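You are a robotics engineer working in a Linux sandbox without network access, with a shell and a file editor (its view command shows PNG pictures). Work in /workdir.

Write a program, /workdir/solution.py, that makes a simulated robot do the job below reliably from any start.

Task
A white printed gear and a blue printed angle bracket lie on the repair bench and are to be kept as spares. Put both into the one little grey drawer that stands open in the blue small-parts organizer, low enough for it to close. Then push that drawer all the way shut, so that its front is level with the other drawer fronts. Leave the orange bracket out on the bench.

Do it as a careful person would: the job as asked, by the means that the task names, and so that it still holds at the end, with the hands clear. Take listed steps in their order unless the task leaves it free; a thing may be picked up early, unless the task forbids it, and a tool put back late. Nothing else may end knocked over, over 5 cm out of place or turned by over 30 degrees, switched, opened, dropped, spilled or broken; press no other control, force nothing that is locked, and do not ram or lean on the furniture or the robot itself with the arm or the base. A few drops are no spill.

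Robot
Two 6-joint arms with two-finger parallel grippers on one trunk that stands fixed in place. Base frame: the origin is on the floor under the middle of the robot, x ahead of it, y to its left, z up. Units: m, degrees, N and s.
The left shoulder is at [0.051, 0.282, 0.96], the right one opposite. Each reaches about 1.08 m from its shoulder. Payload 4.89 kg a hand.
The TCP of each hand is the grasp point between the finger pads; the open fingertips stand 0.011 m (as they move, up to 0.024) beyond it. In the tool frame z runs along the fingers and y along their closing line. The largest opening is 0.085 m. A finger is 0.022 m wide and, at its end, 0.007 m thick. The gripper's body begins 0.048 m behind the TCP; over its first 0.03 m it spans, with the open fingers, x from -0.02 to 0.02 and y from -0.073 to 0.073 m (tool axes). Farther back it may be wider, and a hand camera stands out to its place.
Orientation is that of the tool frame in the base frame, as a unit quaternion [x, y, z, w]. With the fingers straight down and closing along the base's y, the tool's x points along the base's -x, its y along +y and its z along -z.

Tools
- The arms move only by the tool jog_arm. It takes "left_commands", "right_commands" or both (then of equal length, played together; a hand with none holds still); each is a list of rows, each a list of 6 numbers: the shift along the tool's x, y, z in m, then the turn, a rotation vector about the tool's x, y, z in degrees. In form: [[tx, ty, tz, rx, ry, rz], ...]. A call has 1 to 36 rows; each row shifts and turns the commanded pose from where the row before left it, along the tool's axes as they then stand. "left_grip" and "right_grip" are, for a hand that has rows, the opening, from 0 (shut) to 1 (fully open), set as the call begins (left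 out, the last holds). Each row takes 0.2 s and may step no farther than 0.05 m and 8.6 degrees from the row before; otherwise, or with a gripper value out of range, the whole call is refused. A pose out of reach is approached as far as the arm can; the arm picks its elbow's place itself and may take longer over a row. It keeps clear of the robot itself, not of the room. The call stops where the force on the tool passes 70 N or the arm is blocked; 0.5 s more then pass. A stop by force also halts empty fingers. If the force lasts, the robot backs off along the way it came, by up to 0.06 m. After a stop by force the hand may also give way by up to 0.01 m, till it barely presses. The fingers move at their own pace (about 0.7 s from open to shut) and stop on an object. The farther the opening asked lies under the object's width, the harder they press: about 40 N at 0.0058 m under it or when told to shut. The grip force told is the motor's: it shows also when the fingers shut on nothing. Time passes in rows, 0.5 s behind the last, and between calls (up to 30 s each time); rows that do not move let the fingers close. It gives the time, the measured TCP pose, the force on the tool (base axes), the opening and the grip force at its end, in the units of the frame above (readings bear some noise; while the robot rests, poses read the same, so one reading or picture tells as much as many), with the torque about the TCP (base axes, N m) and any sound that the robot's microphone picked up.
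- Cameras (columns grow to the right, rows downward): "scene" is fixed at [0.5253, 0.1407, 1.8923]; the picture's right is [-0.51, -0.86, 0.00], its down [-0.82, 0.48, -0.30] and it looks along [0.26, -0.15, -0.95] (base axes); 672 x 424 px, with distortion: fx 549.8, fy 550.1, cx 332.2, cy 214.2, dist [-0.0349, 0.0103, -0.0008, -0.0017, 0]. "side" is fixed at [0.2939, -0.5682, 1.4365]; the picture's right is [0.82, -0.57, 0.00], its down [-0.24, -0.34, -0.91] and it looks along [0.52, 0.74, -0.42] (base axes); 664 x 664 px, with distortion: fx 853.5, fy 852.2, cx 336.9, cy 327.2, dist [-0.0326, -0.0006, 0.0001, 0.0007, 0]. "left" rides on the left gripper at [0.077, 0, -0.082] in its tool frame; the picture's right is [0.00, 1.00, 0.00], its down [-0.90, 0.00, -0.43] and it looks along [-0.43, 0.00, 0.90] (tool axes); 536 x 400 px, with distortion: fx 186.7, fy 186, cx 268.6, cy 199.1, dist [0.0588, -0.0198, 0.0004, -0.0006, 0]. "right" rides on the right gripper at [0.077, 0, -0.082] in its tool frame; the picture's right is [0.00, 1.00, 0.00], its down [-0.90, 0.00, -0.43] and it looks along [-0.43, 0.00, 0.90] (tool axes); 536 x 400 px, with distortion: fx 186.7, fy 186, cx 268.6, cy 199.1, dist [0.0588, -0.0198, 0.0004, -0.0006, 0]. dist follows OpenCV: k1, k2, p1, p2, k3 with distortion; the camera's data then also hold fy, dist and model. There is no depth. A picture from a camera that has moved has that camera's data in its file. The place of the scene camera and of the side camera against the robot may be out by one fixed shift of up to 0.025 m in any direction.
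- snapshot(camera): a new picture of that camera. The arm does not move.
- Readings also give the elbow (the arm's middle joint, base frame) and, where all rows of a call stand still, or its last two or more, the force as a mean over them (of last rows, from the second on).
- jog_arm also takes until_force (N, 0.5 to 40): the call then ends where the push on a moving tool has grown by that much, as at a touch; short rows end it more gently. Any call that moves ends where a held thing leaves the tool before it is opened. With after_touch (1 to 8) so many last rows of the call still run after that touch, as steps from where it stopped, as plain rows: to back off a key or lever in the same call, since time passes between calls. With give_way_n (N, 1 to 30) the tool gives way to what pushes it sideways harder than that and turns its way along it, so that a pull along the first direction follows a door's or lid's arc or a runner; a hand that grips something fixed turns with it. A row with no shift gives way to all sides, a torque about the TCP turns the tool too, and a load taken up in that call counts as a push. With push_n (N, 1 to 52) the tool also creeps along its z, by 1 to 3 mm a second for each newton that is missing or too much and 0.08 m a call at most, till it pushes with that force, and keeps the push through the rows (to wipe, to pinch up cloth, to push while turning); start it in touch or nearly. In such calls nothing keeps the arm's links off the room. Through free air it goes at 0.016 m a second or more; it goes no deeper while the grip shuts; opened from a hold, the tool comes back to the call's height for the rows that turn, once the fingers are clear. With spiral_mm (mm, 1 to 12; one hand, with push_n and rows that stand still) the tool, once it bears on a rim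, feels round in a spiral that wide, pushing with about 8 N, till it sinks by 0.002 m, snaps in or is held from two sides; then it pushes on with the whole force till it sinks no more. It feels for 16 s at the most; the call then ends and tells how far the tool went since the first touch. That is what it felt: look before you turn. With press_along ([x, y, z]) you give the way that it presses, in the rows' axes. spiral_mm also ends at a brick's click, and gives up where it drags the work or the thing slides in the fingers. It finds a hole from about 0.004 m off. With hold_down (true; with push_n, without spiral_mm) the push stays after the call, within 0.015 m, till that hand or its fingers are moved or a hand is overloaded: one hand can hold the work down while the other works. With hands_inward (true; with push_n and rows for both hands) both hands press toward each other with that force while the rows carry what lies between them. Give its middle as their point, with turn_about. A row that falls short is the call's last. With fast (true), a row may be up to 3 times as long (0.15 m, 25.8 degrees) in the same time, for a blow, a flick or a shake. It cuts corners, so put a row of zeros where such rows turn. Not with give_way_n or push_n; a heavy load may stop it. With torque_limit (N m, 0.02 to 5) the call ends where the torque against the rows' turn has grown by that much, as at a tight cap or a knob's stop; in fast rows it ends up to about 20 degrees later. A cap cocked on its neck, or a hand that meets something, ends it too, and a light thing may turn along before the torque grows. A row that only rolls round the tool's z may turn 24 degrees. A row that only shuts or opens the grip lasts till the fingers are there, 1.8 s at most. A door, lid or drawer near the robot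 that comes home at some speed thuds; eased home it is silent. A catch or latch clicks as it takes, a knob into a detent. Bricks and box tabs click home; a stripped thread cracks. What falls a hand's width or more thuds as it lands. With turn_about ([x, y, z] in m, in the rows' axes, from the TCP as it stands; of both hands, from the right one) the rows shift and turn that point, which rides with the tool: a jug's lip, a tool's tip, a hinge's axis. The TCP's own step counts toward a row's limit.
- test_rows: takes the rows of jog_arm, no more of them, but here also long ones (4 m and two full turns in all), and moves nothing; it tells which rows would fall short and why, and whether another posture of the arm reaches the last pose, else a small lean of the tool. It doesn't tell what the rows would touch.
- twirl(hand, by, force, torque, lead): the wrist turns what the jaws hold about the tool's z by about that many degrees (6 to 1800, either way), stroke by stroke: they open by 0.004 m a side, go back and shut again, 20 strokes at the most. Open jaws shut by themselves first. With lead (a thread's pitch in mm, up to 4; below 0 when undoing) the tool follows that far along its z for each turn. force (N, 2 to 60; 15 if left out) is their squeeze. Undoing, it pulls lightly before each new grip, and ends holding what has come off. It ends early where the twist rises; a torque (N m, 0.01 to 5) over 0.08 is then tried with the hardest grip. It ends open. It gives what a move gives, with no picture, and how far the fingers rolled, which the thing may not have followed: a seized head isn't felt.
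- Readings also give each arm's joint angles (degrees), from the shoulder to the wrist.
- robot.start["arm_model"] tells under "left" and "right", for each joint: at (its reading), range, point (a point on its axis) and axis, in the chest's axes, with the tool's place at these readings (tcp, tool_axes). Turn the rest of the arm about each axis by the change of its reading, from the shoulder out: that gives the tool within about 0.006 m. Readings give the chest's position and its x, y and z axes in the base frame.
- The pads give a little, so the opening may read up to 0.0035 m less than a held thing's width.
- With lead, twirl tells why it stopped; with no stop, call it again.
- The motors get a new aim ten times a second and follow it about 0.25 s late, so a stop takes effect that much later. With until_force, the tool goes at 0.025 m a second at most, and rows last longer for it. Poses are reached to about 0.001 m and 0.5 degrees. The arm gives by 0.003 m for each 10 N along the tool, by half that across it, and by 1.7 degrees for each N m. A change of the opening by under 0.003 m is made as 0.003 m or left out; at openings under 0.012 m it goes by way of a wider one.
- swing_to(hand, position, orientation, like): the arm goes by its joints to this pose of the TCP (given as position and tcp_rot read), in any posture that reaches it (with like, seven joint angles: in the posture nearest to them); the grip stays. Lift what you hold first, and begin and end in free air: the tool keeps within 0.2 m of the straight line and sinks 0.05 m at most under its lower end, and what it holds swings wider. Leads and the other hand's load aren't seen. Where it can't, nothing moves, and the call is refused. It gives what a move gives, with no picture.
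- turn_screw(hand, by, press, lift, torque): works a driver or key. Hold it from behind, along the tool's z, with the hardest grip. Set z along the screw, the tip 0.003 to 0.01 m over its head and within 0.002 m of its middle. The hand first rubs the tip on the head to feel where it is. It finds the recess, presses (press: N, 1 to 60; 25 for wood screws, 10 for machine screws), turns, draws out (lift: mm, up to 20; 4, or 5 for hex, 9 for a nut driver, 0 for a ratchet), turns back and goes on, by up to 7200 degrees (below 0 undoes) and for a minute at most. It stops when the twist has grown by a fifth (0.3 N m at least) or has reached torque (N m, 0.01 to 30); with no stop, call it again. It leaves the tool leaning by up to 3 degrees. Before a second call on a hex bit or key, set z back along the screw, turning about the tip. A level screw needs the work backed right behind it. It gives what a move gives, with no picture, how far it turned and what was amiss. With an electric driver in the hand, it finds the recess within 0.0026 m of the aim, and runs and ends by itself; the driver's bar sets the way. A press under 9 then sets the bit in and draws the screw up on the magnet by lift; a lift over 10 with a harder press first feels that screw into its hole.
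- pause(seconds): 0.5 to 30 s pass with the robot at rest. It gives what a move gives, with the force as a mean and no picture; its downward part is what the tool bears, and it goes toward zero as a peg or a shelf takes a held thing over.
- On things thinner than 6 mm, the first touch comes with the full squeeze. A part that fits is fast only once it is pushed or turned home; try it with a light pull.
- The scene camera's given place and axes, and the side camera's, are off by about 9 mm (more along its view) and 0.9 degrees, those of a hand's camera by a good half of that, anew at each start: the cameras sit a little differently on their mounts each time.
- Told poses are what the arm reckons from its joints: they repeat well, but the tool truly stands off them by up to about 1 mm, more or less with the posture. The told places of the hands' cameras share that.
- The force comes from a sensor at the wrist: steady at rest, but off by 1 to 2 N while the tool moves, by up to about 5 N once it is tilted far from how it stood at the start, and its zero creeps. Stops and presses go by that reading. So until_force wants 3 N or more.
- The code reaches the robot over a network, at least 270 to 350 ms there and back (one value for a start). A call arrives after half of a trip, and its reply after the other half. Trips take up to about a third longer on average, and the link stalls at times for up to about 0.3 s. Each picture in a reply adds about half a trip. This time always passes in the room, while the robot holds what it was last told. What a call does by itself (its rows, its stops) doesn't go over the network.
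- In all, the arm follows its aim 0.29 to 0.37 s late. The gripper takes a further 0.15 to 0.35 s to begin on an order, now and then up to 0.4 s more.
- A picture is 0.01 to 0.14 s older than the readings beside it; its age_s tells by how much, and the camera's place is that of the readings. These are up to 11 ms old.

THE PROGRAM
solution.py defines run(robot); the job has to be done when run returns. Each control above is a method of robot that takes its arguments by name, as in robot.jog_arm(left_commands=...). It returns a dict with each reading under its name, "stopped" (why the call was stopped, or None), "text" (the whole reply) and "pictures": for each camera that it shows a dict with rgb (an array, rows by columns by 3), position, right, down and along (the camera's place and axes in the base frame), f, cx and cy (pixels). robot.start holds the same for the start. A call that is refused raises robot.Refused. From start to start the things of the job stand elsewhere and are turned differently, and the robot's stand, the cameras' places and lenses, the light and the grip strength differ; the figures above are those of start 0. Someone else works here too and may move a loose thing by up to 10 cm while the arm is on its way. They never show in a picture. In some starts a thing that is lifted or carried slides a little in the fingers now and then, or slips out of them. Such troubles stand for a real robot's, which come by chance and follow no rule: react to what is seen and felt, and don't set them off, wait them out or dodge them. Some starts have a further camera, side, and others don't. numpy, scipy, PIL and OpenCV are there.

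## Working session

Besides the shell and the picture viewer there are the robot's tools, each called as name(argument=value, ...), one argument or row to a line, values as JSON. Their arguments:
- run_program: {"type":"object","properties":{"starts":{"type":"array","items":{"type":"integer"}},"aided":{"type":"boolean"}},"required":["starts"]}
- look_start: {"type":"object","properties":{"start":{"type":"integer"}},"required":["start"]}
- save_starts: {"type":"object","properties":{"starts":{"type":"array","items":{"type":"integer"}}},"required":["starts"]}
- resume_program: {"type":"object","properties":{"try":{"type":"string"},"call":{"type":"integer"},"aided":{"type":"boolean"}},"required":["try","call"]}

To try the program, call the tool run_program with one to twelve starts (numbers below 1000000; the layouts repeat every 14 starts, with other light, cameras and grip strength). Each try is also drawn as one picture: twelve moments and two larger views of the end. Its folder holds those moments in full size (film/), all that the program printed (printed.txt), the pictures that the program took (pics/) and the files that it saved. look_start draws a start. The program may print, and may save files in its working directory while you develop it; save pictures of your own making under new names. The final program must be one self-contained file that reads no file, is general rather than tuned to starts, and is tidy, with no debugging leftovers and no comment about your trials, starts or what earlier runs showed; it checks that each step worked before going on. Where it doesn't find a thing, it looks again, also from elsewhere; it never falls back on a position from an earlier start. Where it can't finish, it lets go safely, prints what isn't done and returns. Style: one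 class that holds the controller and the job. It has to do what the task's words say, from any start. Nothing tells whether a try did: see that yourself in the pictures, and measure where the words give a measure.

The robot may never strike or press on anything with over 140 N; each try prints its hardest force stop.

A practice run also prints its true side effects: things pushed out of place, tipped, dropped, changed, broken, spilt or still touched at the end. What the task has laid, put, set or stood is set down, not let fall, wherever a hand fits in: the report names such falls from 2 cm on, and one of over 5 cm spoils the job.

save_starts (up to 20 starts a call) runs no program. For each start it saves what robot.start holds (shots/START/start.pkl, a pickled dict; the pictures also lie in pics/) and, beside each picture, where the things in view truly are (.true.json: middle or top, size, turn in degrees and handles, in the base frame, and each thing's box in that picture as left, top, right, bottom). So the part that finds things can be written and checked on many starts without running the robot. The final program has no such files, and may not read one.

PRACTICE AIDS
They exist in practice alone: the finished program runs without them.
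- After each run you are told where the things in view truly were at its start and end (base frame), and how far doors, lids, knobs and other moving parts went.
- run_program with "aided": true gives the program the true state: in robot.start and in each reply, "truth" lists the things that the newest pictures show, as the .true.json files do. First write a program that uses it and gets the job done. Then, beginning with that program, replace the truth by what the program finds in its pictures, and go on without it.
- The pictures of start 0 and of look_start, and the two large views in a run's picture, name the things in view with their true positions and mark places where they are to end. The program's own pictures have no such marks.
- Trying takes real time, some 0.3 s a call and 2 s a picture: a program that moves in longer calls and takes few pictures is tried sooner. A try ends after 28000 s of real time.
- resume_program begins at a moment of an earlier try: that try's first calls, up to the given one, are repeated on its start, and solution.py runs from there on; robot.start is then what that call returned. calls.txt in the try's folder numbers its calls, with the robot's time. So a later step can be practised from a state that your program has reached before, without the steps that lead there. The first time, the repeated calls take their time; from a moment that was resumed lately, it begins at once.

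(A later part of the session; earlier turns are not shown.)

```bash
cd /workdir; sed -n 1,420p main.py
```

```text
"""Put the white gear and the blue bracket into the open drawer of the organizer, then shut it.

A hand pose is (x, y, z, yaw, tilt): the TCP, the heading of the fingers and their lean from straight down
toward that heading. The closing line stays level. The drawer is (x, y, z, yaw, out): a frame on the bench under
the middle of its front, with x into the organizer and z up, and how far it stands out.
"""
import functools
import heapq
import itertools
from types import SimpleNamespace

import cv2
import numpy as np
from scipy import ndimage
from scipy.optimize import least_squares
from scipy.spatial.transform import Rotation

HANDS = ("left", "right")
FULL_OPENING = 0.085
BENCH, CLUTTER = 0.9, 0.085

# The tint of the bench mat in white light, as log(green / red) and log(blue / green), and how far a cast may shift these.
MAT_TINT, CASTS = np.array([0.29, 0.06]), np.linspace(-0.18, 0.18, 37)

# The drawer, its handle and the case of the organizer.
HALF_WIDTH, WALL, DEPTH, BOTTOM, FLOOR, RIM, OPEN = 0.0655, 0.003, 0.22, 0.0053, 0.008, 0.0655, 0.13
BAR_OUT, BAR_HEIGHT, BAR_HALF, BAR_RADIUS, POST_SIDE, POST_RADIUS = 0.024, 0.027, 0.0335, 0.004, 0.0234, 0.003
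ROW, COLUMN, CASE_TOP, CASE_SIDE, CASE_DEPTH = 0.07, 0.136, 0.215, 0.071, 0.2

# The gear and the bracket.
GEAR_RADIUS, GEAR_DISC, HUB_RADIUS, GEAR_HEIGHT, TEETH = 0.0248, 0.008, 0.009, 0.018, 16
LENGTH, WIDTH, HEIGHT, PLATE, UPRIGHT, FILLET = 0.06, 0.04, 0.036, 0.016, 0.008, 0.003

# How far a fit may move the case (x, y, z, yaw), the drawer in it, and a hand camera on its mount (shift, turn).
CASE_DOUBT, SLIDE_DOUBT = np.array([0.1, 0.1, 0.0002, 10]), 0.02
MOUNT_DOUBT = np.array([0.003, 0.003, 0.006, 0.005, 0.005, 0.005])


def turn(axis, degrees):
    return Rotation.from_euler(axis, degrees, degrees=True).as_matrix()


def wrap(degrees):
    return (degrees + 180.0) % 360.0 - 180.0


def heading(vector):
    return np.degrees(np.arctan2(vector[..., 1], vector[..., 0]))


def apart(a, b):
    """Level distance."""
    return np.linalg.norm(np.asarray(a)[..., :2] - np.asarray(b)[..., :2], axis=-1)


def ramp(values, zero, one):
    return np.clip((values - zero) / (one - zero), 0, 1)


def lack(values, wanted, unit):
    """A cost that grows as the values fall short of what is wanted."""
    return (np.maximum(0, wanted - values) / unit) ** 2


def grid(*axes):
    return np.stack(np.meshgrid(*axes, indexing="ij"), -1).reshape(-1, len(axes)).astype(float)


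def ring(radius, z, count):
    angle = np.linspace(0, 2 * np.pi, count, endpoint=False)
    return np.stack([radius * np.cos(angle), radius * np.sin(angle), np.full(count, z)], 1)


def box_skin(low, high, step):
    """Points on the surface of a box."""
    points = grid(*[np.linspace(a, b, max(2, int(np.ceil((b - a) / step)) + 1)) for a, b in zip(low, high)])
    return points[(np.isclose(points, low) | np.isclose(points, high)).any(1)]


def ranked(costs, examine, limit=1500):
    """Yields (total cost, index, details), cheapest first; examine(index) gives the further cost and the details."""
    ready = []
    for index in np.argsort(costs)[:min(limit, np.isfinite(costs).sum())]:
        while ready and ready[0][0] <= costs[index]:
            yield heapq.heappop(ready)
        extra, details = examine(index)
        if np.isfinite(extra):
            heapq.heappush(ready, (costs[index] + extra, index, details))
    while ready:
        yield heapq.heappop(ready)


def tool_axes(poses):
    """Rotation matrices of hand poses, the tool's axes as columns."""
    yaw, tilt = np.radians(poses[..., 3]), np.radians(poses[..., 4])
    y = np.stack([-np.sin(yaw), np.cos(yaw), 0 * yaw], -1)
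    z = np.stack([np.cos(yaw) * np.sin(tilt), np.sin(yaw) * np.sin(tilt), -np.cos(tilt)], -1)
    return np.stack([np.cross(y, z), y, z], -1)


def carried(poses, points):
    """Where points given in the tool frame are at these hand poses."""
    return points @ np.swapaxes(tool_axes(poses), -1, -2) + poses[..., None, :3]


def tip_reach(opening):
    """How far the fingertips stand beyond the TCP."""
    return np.sqrt(0.0575 ** 2 - (opening / 2 - 0.0055) ** 2) - 0.0335


@functools.lru_cache(None)
def hand_skin(opening):
    """Points on the gripper, its camera and the wrist, in the tool frame."""
    w, tip = opening / 2, tip_reach(opening)
    coupler = np.linspace([w + 0.033, tip - 0.049], [0.062 + 0.09 * w, -0.064 - 0.54 * w], 9)
    finger = np.vstack([
        box_skin((-0.011, w, tip - 0.037), (0.011, w + 0.0075, tip), 0.008),
        box_skin((-0.011, w + 0.013, tip - 0.037), (0.011, w + 0.014, tip - 0.005), 0.008),
        box_skin((-0.0135, w + 0.014, tip - 0.049), (0.0135, w + 0.027, tip - 0.04), 0.009),
        [(x, y, z) for x in (-0.0135, -0.005, 0.005, 0.0135) for y, z in coupler],
        [(x, y, z) for x in (-0.0195, 0.0195) for y, z in np.linspace([w + 0.013, tip - 0.052], [0.02, -0.085], 9)]])
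    camera = box_skin((-0.013,) * 3, (0.013,) * 3, 0.013) @ turn("y", -25).T + (0.083, 0, -0.095)
    stalk = np.linspace((0.037, 0, -0.111), (0.072, 0, -0.095), 5)
    body = [ring(0.039, z, 16) for z in np.arange(-0.09, -0.24, -0.018)]
    side_box = box_skin((-0.053, -0.018, -0.123), (-0.038, 0.018, -0.079), 0.012)
    return np.vstack([finger, finger * (1, -1, 1), camera, stalk, side_box, *body])


def resting(corners, axes, grips):
    """A way to lie, with its grips: (point, closing axis, width, height of the fingertips over the ground, cost)."""
    up = axes[2]
    foot = (corners @ up).min()
    return SimpleNamespace(axes=axes, foot=foot, grips=[
        (point + up * (foot + height - up @ point), np.array(axis), width, cost)
        for point, axis, width, height, cost in grips])


def gear_model():
    """A toothed disc with a hub on top."""
    skin = np.vstack([ring(GEAR_RADIUS, 0, 32), ring(GEAR_RADIUS, GEAR_DISC, 32), ring(HUB_RADIUS, GEAR_HEIGHT, 16)])
    around = ring(1, 0, 24)[:12]
    rests = [resting(skin, np.eye(3), [((0, 0, 0), a, 2 * HUB_RADIUS, GEAR_DISC + 0.0015, 0) for a in around]),
             resting(skin, turn("x", 180), [((0, 0, 0), a, 2 * GEAR_RADIUS - 0.001, 0.009, 0) for a in around])]
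    return SimpleNamespace(name="gear", colour="grey", corners=skin, skin=skin, inner=ring(0.017, GEAR_DISC, 24),
                           centre=np.array([0, 0, 0.0055]), rests=rests, tilt_scale=20)


def bracket_model():
    """A plate along x with an upright wall at its +x end."""
    def skin(inset, step):
        plate = np.array([(-LENGTH / 2, -WIDTH / 2, 0), (LENGTH / 2, WIDTH / 2, PLATE)])
        wall = np.array([(LENGTH / 2 - UPRIGHT, -WIDTH / 2, 0), (LENGTH / 2, WIDTH / 2, HEIGHT)])
        return np.vstack([box_skin(low + inset, high - inset, step) for low, high in (plate, wall)])

    x, y, z = np.eye(3)
    corners, wall_x = skin(0, 1), (LENGTH - UPRIGHT) / 2
    upright = [((wall_x, side, 0), x, UPRIGHT, PLATE + 0.0025, 0) for side in (-0.006, 0, 0.006)]
    on_side = [((wall_x, 0, HEIGHT - 0.005), x, UPRIGHT, 0.02, 0.5), ((-0.005, 0, PLATE / 2), z, PLATE, 0.018, 0)]
    slope = np.degrees(np.arctan2(HEIGHT - PLATE, LENGTH - UPRIGHT))
    rests = [resting(corners, np.eye(3), upright + [((0.018, 0, 0), y, WIDTH, 0.008, 3)]),
             resting(corners, turn("x", 90), on_side),
             resting(corners, turn("x", -90), on_side),
             resting(corners, turn("y", 180 + slope), [((along, 0, PLATE / 2), y, WIDTH, 0.012, 0) for along in (0.005, 0.015)]),
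             resting(corners, turn("y", 90), [((0, 0, PLATE / 2), z, PLATE, 0.04, 0)])]
    return SimpleNamespace(name="bracket", colour="blue", corners=corners, skin=skin(0, 0.008), core=skin(FILLET, 1),
                           inner=skin(FILLET, 0.008), centre=np.array([0.0034, 0, 0.0103]), rests=rests, tilt_scale=50)


GEAR, BRACKET = gear_model(), bracket_model()


def placed(thing, part="skin"):
    """Points of a thing's model where the thing is."""
    return getattr(thing.model, part) @ thing.axes.T + thing.origin


def middle_of(thing):
    return thing.axes @ thing.model.centre + thing.origin


def in_hand(thing, pose):
    """The thing in the tool frame of a hand at this pose."""
    axes = tool_axes(pose)
    return SimpleNamespace(model=thing.model, axes=axes.T @ thing.axes, origin=axes.T @ (thing.origin - pose[:3]))


def settling(model, axes):
    """For a thing let go in these orientations: its lean from the nearest low way to lie, and how far it then sinks."""
    up = axes[..., 2, :]
    low = [rest for rest in model.rests if np.ptp(model.corners @ rest.axes[2]) < RIM - FLOOR - 0.01]
    lean = np.array([np.degrees(np.arccos(np.clip(up @ rest.axes[2], -1, 1))) for rest in low])
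    height = np.array([model.centre @ rest.axes[2] - rest.foot for rest in low])
    return lean.min(0), up @ model.centre - (up @ model.corners.T).min(-1) - height[lean.argmin(0)]


def slid(drawer, out):
    """The drawer in the same case, standing out by this much."""
    yaw, shift = np.radians(drawer[3]), drawer[4] - out
    return np.array([drawer[0] + shift * np.cos(yaw), drawer[1] + shift * np.sin(yaw), drawer[2], drawer[3], out])


def sample(image, pixels):
    """The image's values at these pixel positions, 0 outside it."""
    flat = pixels.reshape(-1, 2)
    padded = np.zeros(((len(flat) // 1024 + 1) * 1024, 2), np.float32)
    padded[:len(flat)] = flat
    values = cv2.remap(image, padded.reshape(-1, 1024, 2), None, cv2.INTER_LINEAR)
    return values.reshape(-1, *image.shape[2:])[:len(flat)].reshape(pixels.shape[:-1] + image.shape[2:])


def wide_parts(mask, width, margin):
    """The parts of a mask that are at least this many pixels wide, grown by a margin."""
    core = cv2.erode(mask.astype(np.uint8), np.ones((width, width), np.uint8))
    return cv2.dilate(core, np.ones((width + 2 * margin,) * 2, np.uint8)).astype(np.float32)


def cast_votes(rgb):
    """For each pair of CASTS, how many lit pixels would be bench mat under that colour cast."""
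    tints = np.diff(np.log(cv2.GaussianBlur(np.float32(rgb), (0, 0), 1.5) + 6)[rgb[..., 1] > 60])
    return np.histogram2d(*(tints - MAT_TINT).T, bins=np.r_[CASTS - 0.005, CASTS[-1] + 0.005])[0]


def white_gains(votes):
    """The gains for red, green and blue that take out the likeliest colour cast."""
    casts = grid(CASTS, CASTS)
    score = (ndimage.gaussian_filter(votes, 1.5).ravel() + 30) * np.exp(-0.5 * (casts ** 2).sum(1) / 0.1 ** 2)
    cyan, deep = casts[score.argmax()]
    return np.exp([cyan, 0, -deep])


def make_view(camera, picture, gains):
    """A picture with its camera's data, soft masks of the colours that matter, and what the black gripper leaves clear."""
    rgb = np.float32(picture["rgb"] * gains)
    red, green, blue = np.moveaxis(np.log(cv2.GaussianBlur(rgb, (0, 0), 0.7) + 6), -1, 0)
    cyan, deep, lit = green - red, blue - green, ramp(blue, 3.3, 3.7)
    neutral = ramp(cyan, 0.19, 0.11) * ramp(cyan, -0.3, -0.2)
    blue_in_glare = ramp(deep - 0.6 * cyan, 0.07, 0.13) * ramp(cyan, 0.25, 0.15) * ramp(blue, 4.8, 5.0)
    return SimpleNamespace(
        camera=camera, rgb=rgb, shade=np.log(rgb[..., 0] + 20), position=np.array(picture["position"]),
        axes=np.array([picture["right"], picture["down"], picture["along"]]).T,
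        focus=np.array([picture["f"], picture.get("fy", picture["f"])]), centre=np.array([picture["cx"], picture["cy"]]),
        dist=np.array(picture.get("dist", np.zeros(5))), clear=1 - wide_parts(rgb.max(2) < 60, 15, 12),
        grey=neutral * ramp(green, 4.0, 4.4), dim_grey=neutral * lit,
        mat=ramp(cyan, 0.11, 0.19) * ramp(cyan, 0.55, 0.42) * ramp(deep, 0.24, 0.16) * lit,
        case=ramp(cyan, 0.36, 0.48) * ramp(deep, 0.08, 0.15) * ramp(deep, 0.48, 0.38) * lit,
        blue=np.maximum(ramp(deep, 0.26, 0.44), blue_in_glare) * ramp(cyan, -0.2, -0.05) * lit)


# Points round the open drawer, in its frame, with the colour that is to be seen there and a weight.
PATCHES = [("grey", 1.5, grid((0.005, 0.03, 0.055, 0.08), (-0.055, -0.02, 0.02, 0.055), (RIM - 0.008,))),
           ("mat", 0.8, grid((-0.09, -0.05), (-0.06, 0, 0.06), (0.01,))),
           ("mat", 0.8, grid((-0.02, 0.02, 0.06), (-0.115, -0.088, 0.088, 0.115), (0.035,))),
           ("mat", 0.4, grid((0.07,), np.linspace(0.15, 0.45, 6), (0,))),
           ("grey", 0.6, grid((OPEN,), np.linspace(-0.052, 0.46, 12), (0.085, 0.19))),
           ("case", 1.0, grid((OPEN + 0.012, OPEN + 0.05), np.linspace(-0.06, 0.45, 12), (CASE_TOP,))),
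           ("case", 0.5, grid((OPEN + 0.03, OPEN + 0.09, OPEN + 0.15), (-0.06, -0.02), (CASE_TOP,))),
           ("case", -0.7, grid((OPEN - 0.016,), np.linspace(-0.06, 0.45, 12), (CASE_TOP,)))]


class SparesJob:
    def __init__(self, robot):
        self.robot = robot
        self.state = robot.start
        self.fixed_cameras = [camera for camera in ("scene", "side") if camera in robot.start["pictures"]]
        self.mounts = {camera: np.zeros(6) for camera in (*self.fixed_cameras, *HANDS)}
        self.cast_votes = dict.fromkeys(self.mounts, 0)
        self.first_views = {camera: self.view(camera, robot.start["pictures"][camera]) for camera in self.mounts}
        self.arms = {hand: self.measure_arm(hand) for hand in HANDS}
        self.calibrated = set()
        self.hand = None
        self.holding = False
        self.drawer = None
        self.clutter = None
        self.failed_grasps = []
        self.stowed = {}

    # ------------------------------------------------------------------ arm geometry

    def measure_arm(self, hand):
        model = {key: np.array(value) for key, value in self.robot.start["arm_model"][hand].items()}
        point, across = model["point"], model["axis"][1]
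        in_plane = point - np.outer(point @ across, across)
        position, axes = self.tcp(hand)
        view = self.first_views[hand]
        return SimpleNamespace(
            base=point[0] + self.robot.start["chest position"], offset=(point[5] - point[0]) @ across,
            upper=np.linalg.norm(in_plane[3] - in_plane[1]), fore=np.linalg.norm(in_plane[4] - in_plane[3]),
            wrist=abs((point[6] - point[5]) @ model["axis"][5]), tool=(model["tcp"] - point[5]) @ model["tool_axes"][2],
            limits=model["range"], camera_place=axes.T @ (view.position - position), camera_axes=axes.T @ view.axes)

    def strain(self, hand, poses):
        """0 for a comfortable arm posture, growing toward the joints' ends, infinite out of reach."""
        arm = self.arms[hand]
        axes = tool_axes(poses)
        wrist = poses[..., :3] - arm.tool * axes[..., 2] - arm.base
        radius = np.maximum(np.hypot(wrist[..., 0], wrist[..., 1]), abs(arm.offset))
        azimuth = np.radians(heading(wrist)) - np.arcsin(arm.offset / radius)
        ahead = np.stack([np.cos(azimuth), np.sin(azimuth), 0 * azimuth], -1)
        link = np.cross(axes[..., 2], np.cross((0, 0, 1), ahead))
        link /= np.linalg.norm(link, axis=-1, keepdims=True)
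        wrist = wrist - arm.wrist * link
        out = (wrist * ahead).sum(-1)
        cosine = (out ** 2 + wrist[..., 2] ** 2 - arm.upper ** 2 - arm.fore ** 2) / (2 * arm.upper * arm.fore)
        elbow = np.degrees(np.arccos(np.clip(cosine, -1, 1)))
        roll = np.degrees(np.arccos(np.clip(-(link * axes[..., 0]).sum(-1), -1, 1)))
        possible = ((elbow > 12) & (elbow < arm.limits[3, 1] - 8) & (roll < arm.limits[6, 1] - 10) & (out > 0.08)
                    & (wrist[..., 2] + arm.base[2] > BENCH + 0.12))
        return np.where(possible, lack(elbow, 30, 12) + lack(140, elbow, 12) + (roll / 150) ** 4, np.inf)

    def bearing(self, hand, point):
        """The heading in which the arm stretches to reach this point."""
        arm = self.arms[hand]
        away = np.asarray(point)[:2] - arm.base[:2]
        return heading(away) - np.degrees(np.arcsin(np.clip(arm.offset / np.linalg.norm(away), -1, 1)))

    def unwound(self, hand, pose):
        """The pose with its yaw taken the way round that the wrist can turn."""
        bearing = self.bearing(hand, pose[:3] - self.arms[hand].tool * tool_axes(pose)[:, 2])
        return np.array([*pose[:3], bearing + wrap(pose[3] - bearing), pose[4]])

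    def nearest_first(self, point):
        return sorted(HANDS, key=lambda hand: apart(self.arms[hand].base, point))

    # ------------------------------------------------------------------ moving

    def tcp(self, hand):
        return np.array(self.state[f"{hand}_position"]), Rotation.from_quat(self.state[f"{hand}_tcp_rot"]).as_matrix()

    def pose(self):
        position, axes = self.tcp(self.hand)
        yaw = heading(axes[:, 1]) - 90
        return np.array([*position, yaw, np.degrees(np.arctan2(axes[:, 2] @ turn("z", yaw)[:, 0], -axes[2, 2]))])

    def width(self):
        return self.state[f"{self.hand}_width"]

    def short_of(self, pose):
        return np.linalg.norm(self.pose()[:3] - pose[:3])

    def route(self, stations, step):
        """Poses from the present one through the stations, straight but for a bow round the arm's own base."""
        poses, base = [self.pose()], self.arms[self.hand].base
        for station in stations:
            start, end = self.unwound(self.hand, poses[-1]), self.unwound(self.hand, np.asarray(station, float))
            change = end - start
            count = int(max(1, np.ceil(np.linalg.norm(change[:3]) / step), np.ceil(np.hypot(*change[3:]) / 7.5)))
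            leg = start + np.outer(np.arange(1, count + 1) / count, change)
            widen = np.maximum(1, min(0.35, apart(start, base), apart(end, base)) / apart(leg, base))
            leg[:, :2] = base[:2] + (leg[:, :2] - base[:2]) * widen[:, None]
            poses.extend(leg)
        return np.array(poses[1:])

    def jog(self, rows, opening=None, **options):
        if opening is not None:
            options[f"{self.hand}_grip"] = float(np.clip(opening / FULL_OPENING, 0, 1))
        self.state = self.robot.jog_arm(**{f"{self.hand}_commands": rows + [[0.0] * 6]}, **options)
        if self.holding and (self.width() < 0.003 or "left the tool" in (self.state["stopped"] or "")):
            self.holding = False

    def move(self, *stations, step=0.04, **options):
        """Go through the stations; True if the hand got to the last one."""
        poses = self.route(stations, step)
        for first in range(0, len(poses), 35):
            position, axes = self.tcp(self.hand)
            rows = []
            for pose in poses[first:first + 35]:
                shift = axes.T @ (pose[:3] - position)
                spin = Rotation.from_matrix(axes.T @ tool_axes(pose)).as_rotvec(degrees=True)
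                shift *= min(1, 0.049 / max(np.linalg.norm(shift), 1e-9))
                spin *= min(1, 8.5 / max(np.linalg.norm(spin), 1e-9))
                rows.append([*map(float, shift), *map(float, spin)])
                position, axes = position + axes @ shift, axes @ Rotation.from_rotvec(spin, degrees=True).as_matrix()
            self.jog(rows, **options)
            if self.state["stopped"] or self.short_of(pose) > 0.004:
                return False
        return True

    def grip(self, opening):
        self.jog([[0.0] * 6], opening)

    def ease(self, goal):
        """Go gently to the goal, slowing near it, but only as far as a touch. Returns how far short that is."""
        held = self.holding
        if self.short_of(goal) > 0.02:
            start, end = self.unwound(self.hand, self.pose()), self.unwound(self.hand, goal)
            self.move(end + (start - end) * 0.014 / self.short_of(goal), step=0.005, until_force=5)
        if self.holding == held:
            self.move(goal, step=0.0015, until_force=3.5)
        return self.short_of(goal)

    def travel(self, goal, held=None, opening=None):
        """Go to a pose in free air, keeping off the organizer and above what lies on the bench."""
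        if self.drawer is None:
            return self.move(goal, opening=opening)
        start = self.pose()
        skin = hand_skin(FULL_OPENING if held is None else round(self.width(), 3))
        skin = skin if held is None else np.vstack([skin, placed(held)])
        ends = carried(np.array([start, goal]), skin)
        wanted_gap = min(0.02, 0.9 * self.furniture_gap(ends).min())
        wanted_height = min(BENCH + CLUTTER + 0.005, ends[..., 2].min())

        def cost(stations):
            path = self.route(stations, 0.012)
            points = carried(path, skin)
            return (10 * np.linalg.norm(np.diff([start, *stations], axis=0)[:, :3], axis=1).sum()
                    + lack(self.furniture_gap(points).min(), wanted_gap, 0.002)
                    + lack(points[..., 2].min(), wanted_height, 0.004) + 50 * np.isinf(self.strain(self.hand, path)).any())

        inward = self.arms[self.hand].base[:2] - goal[:2]
        asides = [turn("z", self.drawer[3]) @ (-back, 0, up)
                  for back, up in ((0, 0.02), (0.03, 0), (0.06, 0.015), (0.11, 0.015), (0.17, 0.03), (0.06, 0.08), (0, 0.15))]
        asides += [(*share * inward, 0.04) for share in (0.2, 0.35)]
        ways = [[goal]]
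        for aside in np.pad(asides, ((0, 0), (0, 2))):
            ways += [[goal + aside, goal], [start + aside, goal], [start + aside, goal + aside, goal]]
        return self.move(*min(ways, key=cost), step=0.04 if held is None else 0.03, opening=opening)

    def park(self, hand):
        self.hand = hand
        base = self.arms[hand].base
```

```bash
cd /workdir; sed -n 420,800p main.py
```

```text
        base = self.arms[hand].base
        rest = np.array([base[0] + 0.4, base[1], BENCH + 0.33, 0, 0])
        if self.short_of(rest) > 0.03:
            self.travel(rest, opening=FULL_OPENING)

    def use(self, hand):
        """Work with this hand from now on, with the other one out of its way."""
        if hand != self.hand:
            self.park(HANDS[1 - HANDS.index(hand)])
            self.hand = hand
        if self.calibrated and hand not in self.calibrated:
            self.calibrated.add(hand)
            self.fit_drawer(self.look_round_drawer(), mount=True)

    # ------------------------------------------------------------------ clearance

    def to_drawer(self, points):
        return (points - self.drawer[:3]) @ turn("z", self.drawer[3])

    def from_drawer(self, places):
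        """Points or hand poses given in the drawer's frame, in the base frame."""
        places = np.array(places, float)
        places[..., :3] = places[..., :3] @ turn("z", self.drawer[3]).T + self.drawer[:3]
        places[..., 3:4] += self.drawer[3]
        return places

    def in_drawer(self, point, margin=0.0):
        x, y, _ = self.to_drawer(np.asarray(point))
        return -margin < x < DEPTH and abs(y) < HALF_WIDTH + margin

    def ground(self, point):
        """The height of what a thing at this place would lie on."""
        return self.drawer[2] + FLOOR * self.in_drawer(point)

    def furniture_gap(self, points):
        """Distance of points from the drawer's walls, the organizer and the handles."""
        out, far_side, handle = self.drawer[4], 3.5 * COLUMN, BAR_OUT + BAR_RADIUS
        boxes = [((0, -HALF_WIDTH, 0), (WALL, HALF_WIDTH, RIM)),
                 ((0, -HALF_WIDTH, 0), (out, WALL - HALF_WIDTH, RIM)),
                 ((0, HALF_WIDTH - WALL, 0), (out, HALF_WIDTH, RIM)),
                 ((-handle, -BAR_HALF, 0), (0, BAR_HALF, BAR_HEIGHT + BAR_RADIUS)),
                 ((out, -CASE_SIDE, RIM), (out + CASE_DEPTH, far_side, CASE_TOP)),
                 ((out, -CASE_SIDE, 0), (out + CASE_DEPTH, -HALF_WIDTH, RIM)),
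                 ((out - handle, HALF_WIDTH, 0), (out + CASE_DEPTH, far_side, RIM))]
        boxes += [((out - handle, -BAR_HALF, BAR_HEIGHT + row * ROW - BAR_RADIUS),
                   (out, far_side, BAR_HEIGHT + row * ROW + BAR_RADIUS)) for row in (1, 2)]
        local = np.moveaxis(self.to_drawer(points).astype(np.float32), -1, 0).copy()
        nearest = np.inf
        for low, high in np.float32(boxes):
            nearest = np.minimum(nearest, sum(np.maximum(0, np.maximum(a - c, c - b)) ** 2 for c, a, b in zip(local, low, high)))
        return np.sqrt(nearest)

    def hidden(self, points, eye):
        """Whether the drawer or the organizer stands between these points and an eye."""
        return self.furniture_gap(np.linspace(points, np.broadcast_to(eye, points.shape), 100)).min(0) < 0.0015

    def clutter_gap(self, points):
        """Distance of points from whatever else may lie round the thing that was last looked at; negative within it."""
        if self.clutter is None:
            return np.ones(points.shape[:-1])
        index = np.moveaxis((points - self.clutter.corner) / self.clutter.cell, -1, 0)
        return ndimage.map_coordinates(self.clutter.distance, index, order=1, cval=1.0)

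    def map_clutter(self, views, thing):
        """Carve away the space through which some view shows bare bench, the floor or the thing itself."""
        cell, shape = 0.004, (101, 101, 28)
        corner = np.array([*thing.origin[:2] - 0.2, self.drawer[2]])
        points = corner + cell * grid(*map(np.arange, shape))
        height = points[:, 2] - corner[2]
        filled, bench = (height > 0.006) & (height < CLUTTER), 0
        for view in views:
            green = view.rgb[..., 1]
            mat = view.mat > 0.4
            bare = wide_parts(mat & (green > 0.45 * np.median(np.r_[green[mat], 100])), 5, 0)
            outline = cv2.convexHull(self.project(view, placed(thing, "corners")).round().astype(np.int32))
            cv2.polylines(cv2.fillConvexPoly(bare, outline, 1), [outline], True, 1, 7)
            bench = np.maximum(bench, sample(bare, self.project(view, points[height == 0])))
            bare = np.maximum(bare, wide_parts(view.grey > 0.3, 45, 6))
            filled[filled] = sample(bare, self.project(view, points[filled])) < 0.5
        filled = ndimage.binary_opening(filled.reshape(shape), np.ones((2, 2, 2)))
        distance = ndimage.distance_transform_edt(~filled) - ndimage.distance_transform_edt(filled)
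        room = ndimage.distance_transform_edt(np.pad(bench.reshape(shape[:2]) > 0.5, 1))[1:-1, 1:-1]
        self.clutter = SimpleNamespace(corner=corner, cell=cell, distance=cell * distance if filled.any() else distance + 1,
                                       free_spots=points[height == 0].reshape(*shape[:2], 3)[::5, ::5][cell * room[::5, ::5] > 0.055])

    # ------------------------------------------------------------------ cameras

    def view(self, camera, picture):
        """The picture, white-balanced by how the bench mat looks in all that this camera has shown."""
        self.cast_votes[camera] = self.cast_votes[camera] + cast_votes(picture["rgb"])
        return make_view(camera, picture, white_gains(self.cast_votes[camera]))

    def snapshot(self, camera):
        return self.view(camera, self.robot.snapshot(camera=camera)["pictures"][camera])

    def eye(self, view, mount=None):
        """The camera's place and axes, corrected for how it sits on its mount."""
        mount = self.mounts[view.camera] if mount is None else mount
        return view.position + view.axes @ mount[:3], view.axes @ Rotation.from_rotvec(mount[3:]).as_matrix()

    def project(self, view, points, mount=None):
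        position, axes = self.eye(view, mount)
        x, y, z = np.moveaxis((points - position) @ axes, -1, 0)
        x, y = x / np.maximum(z, 1e-4), y / np.maximum(z, 1e-4)
        k1, k2, p1, p2, k3 = view.dist
        r2 = np.minimum(x * x + y * y, ((view.centre / view.focus) ** 2).sum())
        gain = 1 + r2 * (k1 + r2 * (k2 + r2 * k3)) + 2 * (p1 * np.clip(y, -2, 2) + p2 * np.clip(x, -2, 2))
        return np.clip(np.stack([x * gain + p2 * r2, y * gain + p1 * r2], -1) * view.focus + view.centre, -3e3, 3e3)

    def plan_view(self, view, image, middle, half, cell):
        """The image laid onto the level square round this middle, and the places of its cells."""
        steps = cell * np.arange(-round(half / cell), round(half / cell) + 1)
        places = (grid(steps, steps, (0,)) + middle).reshape(len(steps), len(steps), 3)
        return sample(image, self.project(view, places)), places

    def viewpoint(self, target, eye, margin):
        """The hand pose whose camera sees the target well and is as near to the wanted eye as can be."""
        arm, bearing = self.arms[self.hand], self.bearing(self.hand, target)
        options = grid(np.arange(-0.5, 0.11, 0.025), (-0.04, 0, 0.04), (0, 0.03, 0.07, 0.13),
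                       np.arange(-160, 161, 16), np.arange(-30, 41, 10))
        eyes = eye + options[:, :3] @ turn("z", bearing).T
        poses = np.c_[eyes, options[:, 3:] + (bearing, 0)]
        axes = tool_axes(poses)
        sight = np.einsum("ni,nij->nj", target - eyes, axes) @ arm.camera_axes
        across, down = sight[:, :2].T / np.maximum(sight[:, 2], 1e-3)
        poses[:, :3] -= axes @ arm.camera_place
        cost = ((options[:, :3] ** 2).sum(1) / 0.04 ** 2 + (across / 0.3) ** 2 + ((down + 0.2) / 0.35) ** 2
                + (poses[:, 4] / 25) ** 2 + ((poses[:, 3] - self.unwound(self.hand, self.pose())[3]) / 150) ** 2
                + self.strain(self.hand, poses))
        usable = np.isfinite(cost) & (down > -0.75) & (down < 0.1) & (np.abs(across) < 0.8)
        skin = hand_skin(FULL_OPENING)
        points = carried(poses[usable], skin[::11])
        usable[usable] = (self.furniture_gap(points).min(1) > margin) & (points[..., 2].min(1) > BENCH + CLUTTER + 0.008)

        def examine(index):
            if self.furniture_gap(carried(poses[index], skin)).min() < margin:
                return np.inf, None
            return 8 * self.hidden(target + ring(0.02, 0, 8), eyes[index]).mean(), poses[index]

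        return next(ranked(np.where(usable, cost, np.inf), examine, 600), (None,))[-1]

    def look(self, target, eye, margin=0.018):
        """A picture of the target from the working hand."""
        pose = self.viewpoint(target, eye, margin)
        if pose is not None:
            self.travel(pose, opening=FULL_OPENING)
        return self.snapshot(self.hand)

    # ------------------------------------------------------------------ seeing the drawer

    def likeness(self, views, places):
        """How well the organizer with its open drawer, standing at these places (x, y, yaw), explains the views."""
        cos, sin = np.cos(np.radians(places[:, 2:])), np.sin(np.radians(places[:, 2:]))
        score = np.zeros(len(places))
        for colour, weight, local in PATCHES:
            x, y, z = local.T
            points = np.stack([places[:, :1] + cos * x - sin * y, places[:, 1:2] + sin * x + cos * y, BENCH + z + 0 * cos], -1)
            for view in views:
                score += weight * sample(getattr(view, colour), self.project(view, points)).mean(1)
        return score / len(views)

    def likeliest_near(self, views, place, shift, spin):
        for shrink in (1, 0.6, 0.36, 0.2):
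            places = place + grid(*[np.linspace(-shrink, shrink, 7)] * 3) * (shift, shift, spin)
            scores = self.likeness(views, places)
            place = places[scores > scores.max() - 0.02].mean(0)
        return place

    def spot_drawer(self, views):
        """The likeliest place (x, y, yaw) of the drawer, judged by colours alone."""
        spots = grid(np.arange(-1.0, 1.3, 0.02), np.arange(-1.5, 1.5, 0.02), (BENCH + RIM,))
        spots = spots[np.min([apart(spots, arm.base) for arm in self.arms.values()], 0) < 1.2]
        promise = sum(sample(view.grey, self.project(view, spots[:, None] + ring(0.035, 0, 8))).mean(1)
                      * np.minimum(sample(view.mat, self.project(view, spots[:, None] + ring(0.11, -0.03, 16))).mean(1), 0.5)
                      for view in views)
        spots = spots[np.argsort(-promise)[:500], :2]
        places = np.vstack([np.c_[spots - 0.045 * turn("z", yaw)[:2, 0], np.full(len(spots), yaw)] for yaw in range(0, 360, 8)])
        return self.likeliest_near(views, places[self.likeness(views, places).argmax()], 0.025, 8)

    def organizer_edges(self, view):
        """Rows of visible edge points in the drawer's frame: place, direction, the way to the paler side,
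        whether the edge stays with the case, and whether it shows by colour rather than by brightness."""
        eye, out = self.to_drawer(self.eye(view)[0]), self.drawer[4]
        x, y, z = np.eye(3)
        edges = []

        def add(start, way, length, pale, in_case, step, by_colour=False):
            for point in start + np.outer(np.arange(step / 2, length, step), way):
                edges.append([*point, *way, *pale, in_case, by_colour])

        def add_rod(start, way, length, radius, in_case):
            side = np.cross(way, start + way * length / 2 + in_case * out * x - eye)
            side /= np.linalg.norm(side)
            for pale in (side, -side):
                add(start + radius * pale, way, length, pale, in_case, 0.005)

        for column, row in itertools.product(range(3), range(3)):
            front, in_case = column * COLUMN * y + row * ROW * z, column + row > 0
            add_rod(front + (-BAR_OUT, 0.002 - BAR_HALF, BAR_HEIGHT), y, 2 * BAR_HALF - 0.004, BAR_RADIUS, in_case)
            for sign, level in ((-1, BOTTOM), (1, RIM)):
                if in_case:
                    add(front + (0, sign * HALF_WIDTH, BOTTOM), z, RIM - BOTTOM, -sign * y, True, 0.008)
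                    add(front + (0, -HALF_WIDTH, level), y, 2 * HALF_WIDTH, -sign * z, True, 0.016)
                else:
                    add_rod(front + (-0.016, sign * POST_SIDE, BAR_HEIGHT), x, 0.014, POST_RADIUS, False)
        front_seen = eye[0] < 0
        add((0, -HALF_WIDTH, BOTTOM if front_seen else RIM), y, 2 * HALF_WIDTH, x, False, 0.004, True)
        for sign in (-1, 1):
            side_seen = sign * eye[1] > HALF_WIDTH
            add((0, sign * HALF_WIDTH, BOTTOM if side_seen else RIM), x, out - 0.03, -sign * y, False, 0.004, True)
            if side_seen != front_seen:
                add((0, sign * HALF_WIDTH, BOTTOM), z, RIM - BOTTOM, x if side_seen else -sign * y, False, 0.004, True)
        edges = np.array(edges)
        points = edges[:, :3] + np.outer(edges[:, 9] * out, x)
        sight = points[:, None] + np.linspace(0.02, 0.6, 30)[:, None] * (eye - points)[:, None]
        behind = ((sight > (0, -HALF_WIDTH, 0)) & (sight < (out, HALF_WIDTH, RIM))).all(-1).any(1)
        return edges[~(behind & (edges[:, 9] > 0))]

    def edge_pixels(self, view, edges, drawer, mount=None, shift=0.0):
        points = edges[:, :3] + np.outer(edges[:, 9], (drawer[4], 0, 0)) + shift
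        return self.project(view, points @ turn("z", drawer[3]).T + drawer[:3], mount)

    def match_edges(self, view, spread):
        """The edge points in the clear, their normals in the picture, where along these it has such an edge, and how surely."""
        edges = self.organizer_edges(view)
        pixels = self.edge_pixels(view, edges, self.drawer)
        along, pale = (self.edge_pixels(view, edges, self.drawer, shift=0.001 * edges[:, i:i + 3]) - pixels for i in (3, 6))
        normal = along[:, ::-1] * (1, -1) / np.maximum(np.linalg.norm(along, axis=1, keepdims=True), 1e-9)
        normal *= np.sign((normal * pale).sum(1, keepdims=True))
        offsets = np.arange(-2.5 * spread - 2, 2.5 * spread + 2.1, 0.5)
        strip = pixels[:, None] + offsets[:, None] * normal[:, None]
        red, green, _ = np.moveaxis(sample(view.rgb, strip), -1, 0)
        profile = np.where(edges[:, 10:] > 0, 3 * (red - 0.82 * green), red)
        slope = 2 * ndimage.gaussian_filter1d(profile, 1.4, axis=1, order=1, mode="nearest")
        step = np.maximum(slope, 0) ** 2 * sample(view.clear, strip)
        weight = step / (60 + ndimage.maximum_filter1d(step, 13, axis=1)) * np.exp(-0.5 * (offsets / spread) ** 2)
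        total = weight.sum(1)
        found = (pixels * normal).sum(1) + weight @ offsets / (total + 1e-9)
        use = sample(view.clear, pixels) > 0.9
        return edges[use], normal[use], found[use], (total / (total + 0.5))[use]

    def fit_drawer(self, views, case=False, mount=False):
        """Fit how far the drawer is out to the edges in the working hand's views, and with that the case and the
        camera's mount if asked. The fit is kept only if it meets most edges; returns the share that it meets."""
        before = self.drawer, self.mounts[self.hand]
        expected = np.r_[slid(self.drawer, 0)[:2], BENCH, self.drawer[3:], np.zeros(6) if mount else before[1]]
        doubt = np.r_[CASE_DOUBT, SLIDE_DOUBT, MOUNT_DOUBT]
        free = np.array([case] * 4 + [True] + [mount] * 6)
        values = np.r_[slid(self.drawer, 0)[:4], self.drawer[4], before[1]]

        def misses(guess, matches):
            values[free] = guess
            drawer = slid(np.r_[values[:4], 0], values[4])
            return np.concatenate([((values - expected) / doubt)[free]] + [
                ((self.edge_pixels(view, edges, drawer, values[5:]) * normal).sum(1) - found) * sure
                for view, (edges, normal, found, sure) in zip(views, matches)])

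        for spread in np.repeat((8, 5, 3, 2, 1.2) if case or mount else (4, 2, 1.2), 4):
            matches = [self.match_edges(view, spread) for view in views]
            values[free] = least_squares(misses, values[free], args=(matches,), x_scale=doubt[free], loss="soft_l1",
                                         f_scale=spread / 2, max_nfev=3).x
            self.drawer, self.mounts[self.hand] = slid(np.r_[values[:4], 0], values[4]), values[5:].copy()
        met = np.concatenate([sure > 0.6 for *_, sure in matches])
        own = np.concatenate([edges[:, 9] == 0 for edges, *_ in matches])
        share = min(met[part].sum() / max(part.sum(), 30) for part in ((own, ~own) if case or mount else (own,)))
        if share < 0.7:
            self.drawer, self.mounts[self.hand] = before
        return share

    def look_round_drawer(self):
        return [self.look(self.from_drawer((0.03, 0, RIM + 0.003)), self.from_drawer(eye), 0.03)
                for eye in ((-0.1, -0.13, 0.19), (-0.1, 0, 0.2), (-0.1, 0.13, 0.19))]

    def drawer_guesses(self):
        """Places of the drawer, from ever wider looks round."""
        yield self.spot_drawer([self.first_views["scene"]])
        for hand in HANDS:
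            self.park(hand)
        fixed = [self.snapshot(camera) for camera in self.fixed_cameras]
        yield self.spot_drawer(fixed[:1])
        yield self.spot_drawer(fixed + [self.first_views[hand] for hand in HANDS])
        for hand, swing in itertools.product(HANDS, (-25, 25, 75)):
            self.use(hand)
            base = self.arms[hand].base
            yaw = swing * np.sign(base[1])
            self.move([*base[:2] + 0.55 * turn("z", yaw)[:2, 0], BENCH + 0.33, yaw, 25])
            yield self.spot_drawer([self.snapshot(hand)])

    def find_drawer(self):
        """Find the open drawer and measure it closely, and on it how the nearer hand's camera sits."""
        for guess in self.drawer_guesses():
            self.use(self.nearest_first(guess)[0])
            self.drawer = np.array([*guess[:2], BENCH, guess[2], OPEN])
            overview = self.look(self.from_drawer((0.05, 0, RIM + 0.003)), self.from_drawer((-0.14, 0, 0.31)), 0.07)
            for x, y in self.likeliest_near([overview], guess, 0.05, 2)[:2] + 0.02 * grid(*[(0, -1, 1)] * 2):
                self.drawer = np.array([x, y, BENCH, guess[2], OPEN])
                if self.fit_drawer([overview], case=True, mount=True) > 0.8:
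                    if self.fit_drawer([overview, *self.look_round_drawer()], case=True, mount=True) > 0.75:
                        self.calibrated.add(self.hand)
                        return
                    self.park(self.hand)
                    break
            self.drawer, self.mounts[self.hand] = None, np.zeros(6)
        raise RuntimeError("the open drawer was not found")

    # ------------------------------------------------------------------ seeing the things

    def blobs(self, model, view, middle, half):
        """Places on the bench where the view shows a patch of the thing's colour and size, the likeliest first."""
        inner, outer = (0.018, 0.034) if model is GEAR else (0.014, 0.062)
        level = np.array([*middle[:2], BENCH + 0.012])
        colour, places = self.plan_view(view, getattr(view, model.colour), level, half + outer, 0.003)
        mat = self.plan_view(view, view.mat, level, half + outer, 0.003)[0]
        radius = np.hypot(*np.mgrid[-23:24, -23:24]) * 0.003
        core, rim = (mask / mask.sum() for mask in (radius < inner, np.abs(radius - outer) < 0.004))
        score = cv2.filter2D(colour, -1, core - rim) - 0.6 * ramp(cv2.filter2D(mat, -1, rim), 0.6, 0)
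        score[apart(places, middle) > half] = 0
        found = []
        while score.max() > 0.45 and len(found) < 8:
            labels = ndimage.label(score > 0.7 * score.max())[0]
            patch = labels == labels.ravel()[score.argmax()]
            place = places[patch].mean(0)
            found.append((score.max() - 0.4 * apart(place, middle), place))
            score[patch | (apart(places, place) < 0.045)] = 0
        return [place for _, place in sorted(found, key=lambda blob: -blob[0]) if not self.in_drawer(place)]

    def gear_signs(self, view, middle, half):
        """For each place of a level square: how clearly the view shows a ring of teeth round it, and a bore in it."""
        shade, pale = (self.plan_view(view, image, middle, half + 0.028, 0.001)[0] for image in (view.shade, view.dim_grey))
        x, y = np.mgrid[-28:29, -28:29] * 0.001
        band = np.exp(-0.5 * ((np.hypot(x, y) - GEAR_RADIUS + 0.0025) / 0.0016) ** 2)
        band /= band.sum()
        detail = shade - cv2.GaussianBlur(shade, (0, 0), 3)
        wave = np.hypot(*[cv2.filter2D(detail, -1, band * part(TEETH * np.arctan2(y, x))) for part in (np.cos, np.sin)])
        teeth = wave / np.sqrt(np.maximum(cv2.filter2D(detail ** 2, -1, band), 0) + 0.02 ** 2)
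        soft = cv2.GaussianBlur(shade, (0, 0), 1.2)
        bore = cv2.erode(soft, np.uint8(np.abs(np.hypot(x, y) - 0.0055) < 0.0005)[21:-21, 21:-21]) - soft
        return (np.array([teeth, 0.5 * np.maximum(bore, -0.1)]) * ramp(cv2.blur(pale, (25, 25)), 0.2, 0.5))[:, 28:-28, 28:-28]

    def fit_gear(self, views, near, half):
        """The gear as these views show it, or None. The bore lies above the teeth unless the gear is upside down."""
        levels = [np.array([*near[:2], BENCH + z]) for z in np.arange(0.002, 0.058, 0.002)]
        signs = np.array([[self.gear_signs(view, level, half) for level in levels] for view in views])
        teeth, bore, hub = signs[:, :, 0], signs[:, :, 1], round((GEAR_HEIGHT - GEAR_DISC) / 0.002)
        scores = np.array([teeth[:, :-hub] + bore[:, hub:], teeth[:, hub:] + bore[:, hub:]])
        smooth = ndimage.gaussian_filter(scores.mean(1), (0, 0.7, 0.7, 0.7), mode="nearest")
        rest, level, i, j = np.unravel_index(smooth.argmax(), smooth.shape)
        if np.median(scores[rest, :, level, i, j]) < 0.28:
            return None
        foot = levels[level + hub] + (0.001 * i - half, 0.001 * j - half, -GEAR_HEIGHT)
        if foot[2] - self.ground(foot) < 0.0065:
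            foot[2] = self.ground(foot)
        rest = GEAR.rests[rest]
        return SimpleNamespace(model=GEAR, rest=rest, axes=rest.axes, origin=foot - (0, 0, rest.foot))

    def blue_outline(self, view, middle, half, ways):
        """The eye, how far the blue patch reaches each way on the level of the middle, and which ends are seen freely."""
        blue, places = self.plan_view(view, view.blue, middle, half, 0.0007)
        labels = ndimage.label(blue > 0.45)[0]
        sizes = np.bincount(labels.ravel(), minlength=2)[1:]
        if sizes.max() < 600:
            return None
        places = places[labels == 1 + sizes.argmax()]
        reach = places @ ways.T
        eye, beyond = self.eye(view)[0], places[reach.argmax(0)] + 0.003 * ways
        return eye, reach.max(0), (sample(view.clear, self.project(view, beyond)) > 0.9) & ~self.hidden(beyond, eye)

    def fit_bracket(self, views, near, half):
        """The bracket whose outlines fit these views best, or None."""
        middle, ways = np.array([*near[:2], BENCH + 0.022]), ring(1, 0, 24)
        outlines = [outline for view in views if (outline := self.blue_outline(view, middle, half + 0.05, ways))]
        if len(outlines) < 2:
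            return None
        eyes, reach, free = map(np.array, zip(*outlines))
        centre = 2 * (reach @ ways).mean(0) / len(ways)
        ground = self.ground(centre)

        def lying(values, rest):
            axes = Rotation.from_rotvec([*values[4:], 0]).as_matrix() @ turn("z", np.degrees(values[3])) @ rest.axes
            return SimpleNamespace(model=BRACKET, rest=rest, axes=axes, origin=values[:3] - (0, 0, (BRACKET.corners @ axes[2]).min()))
```

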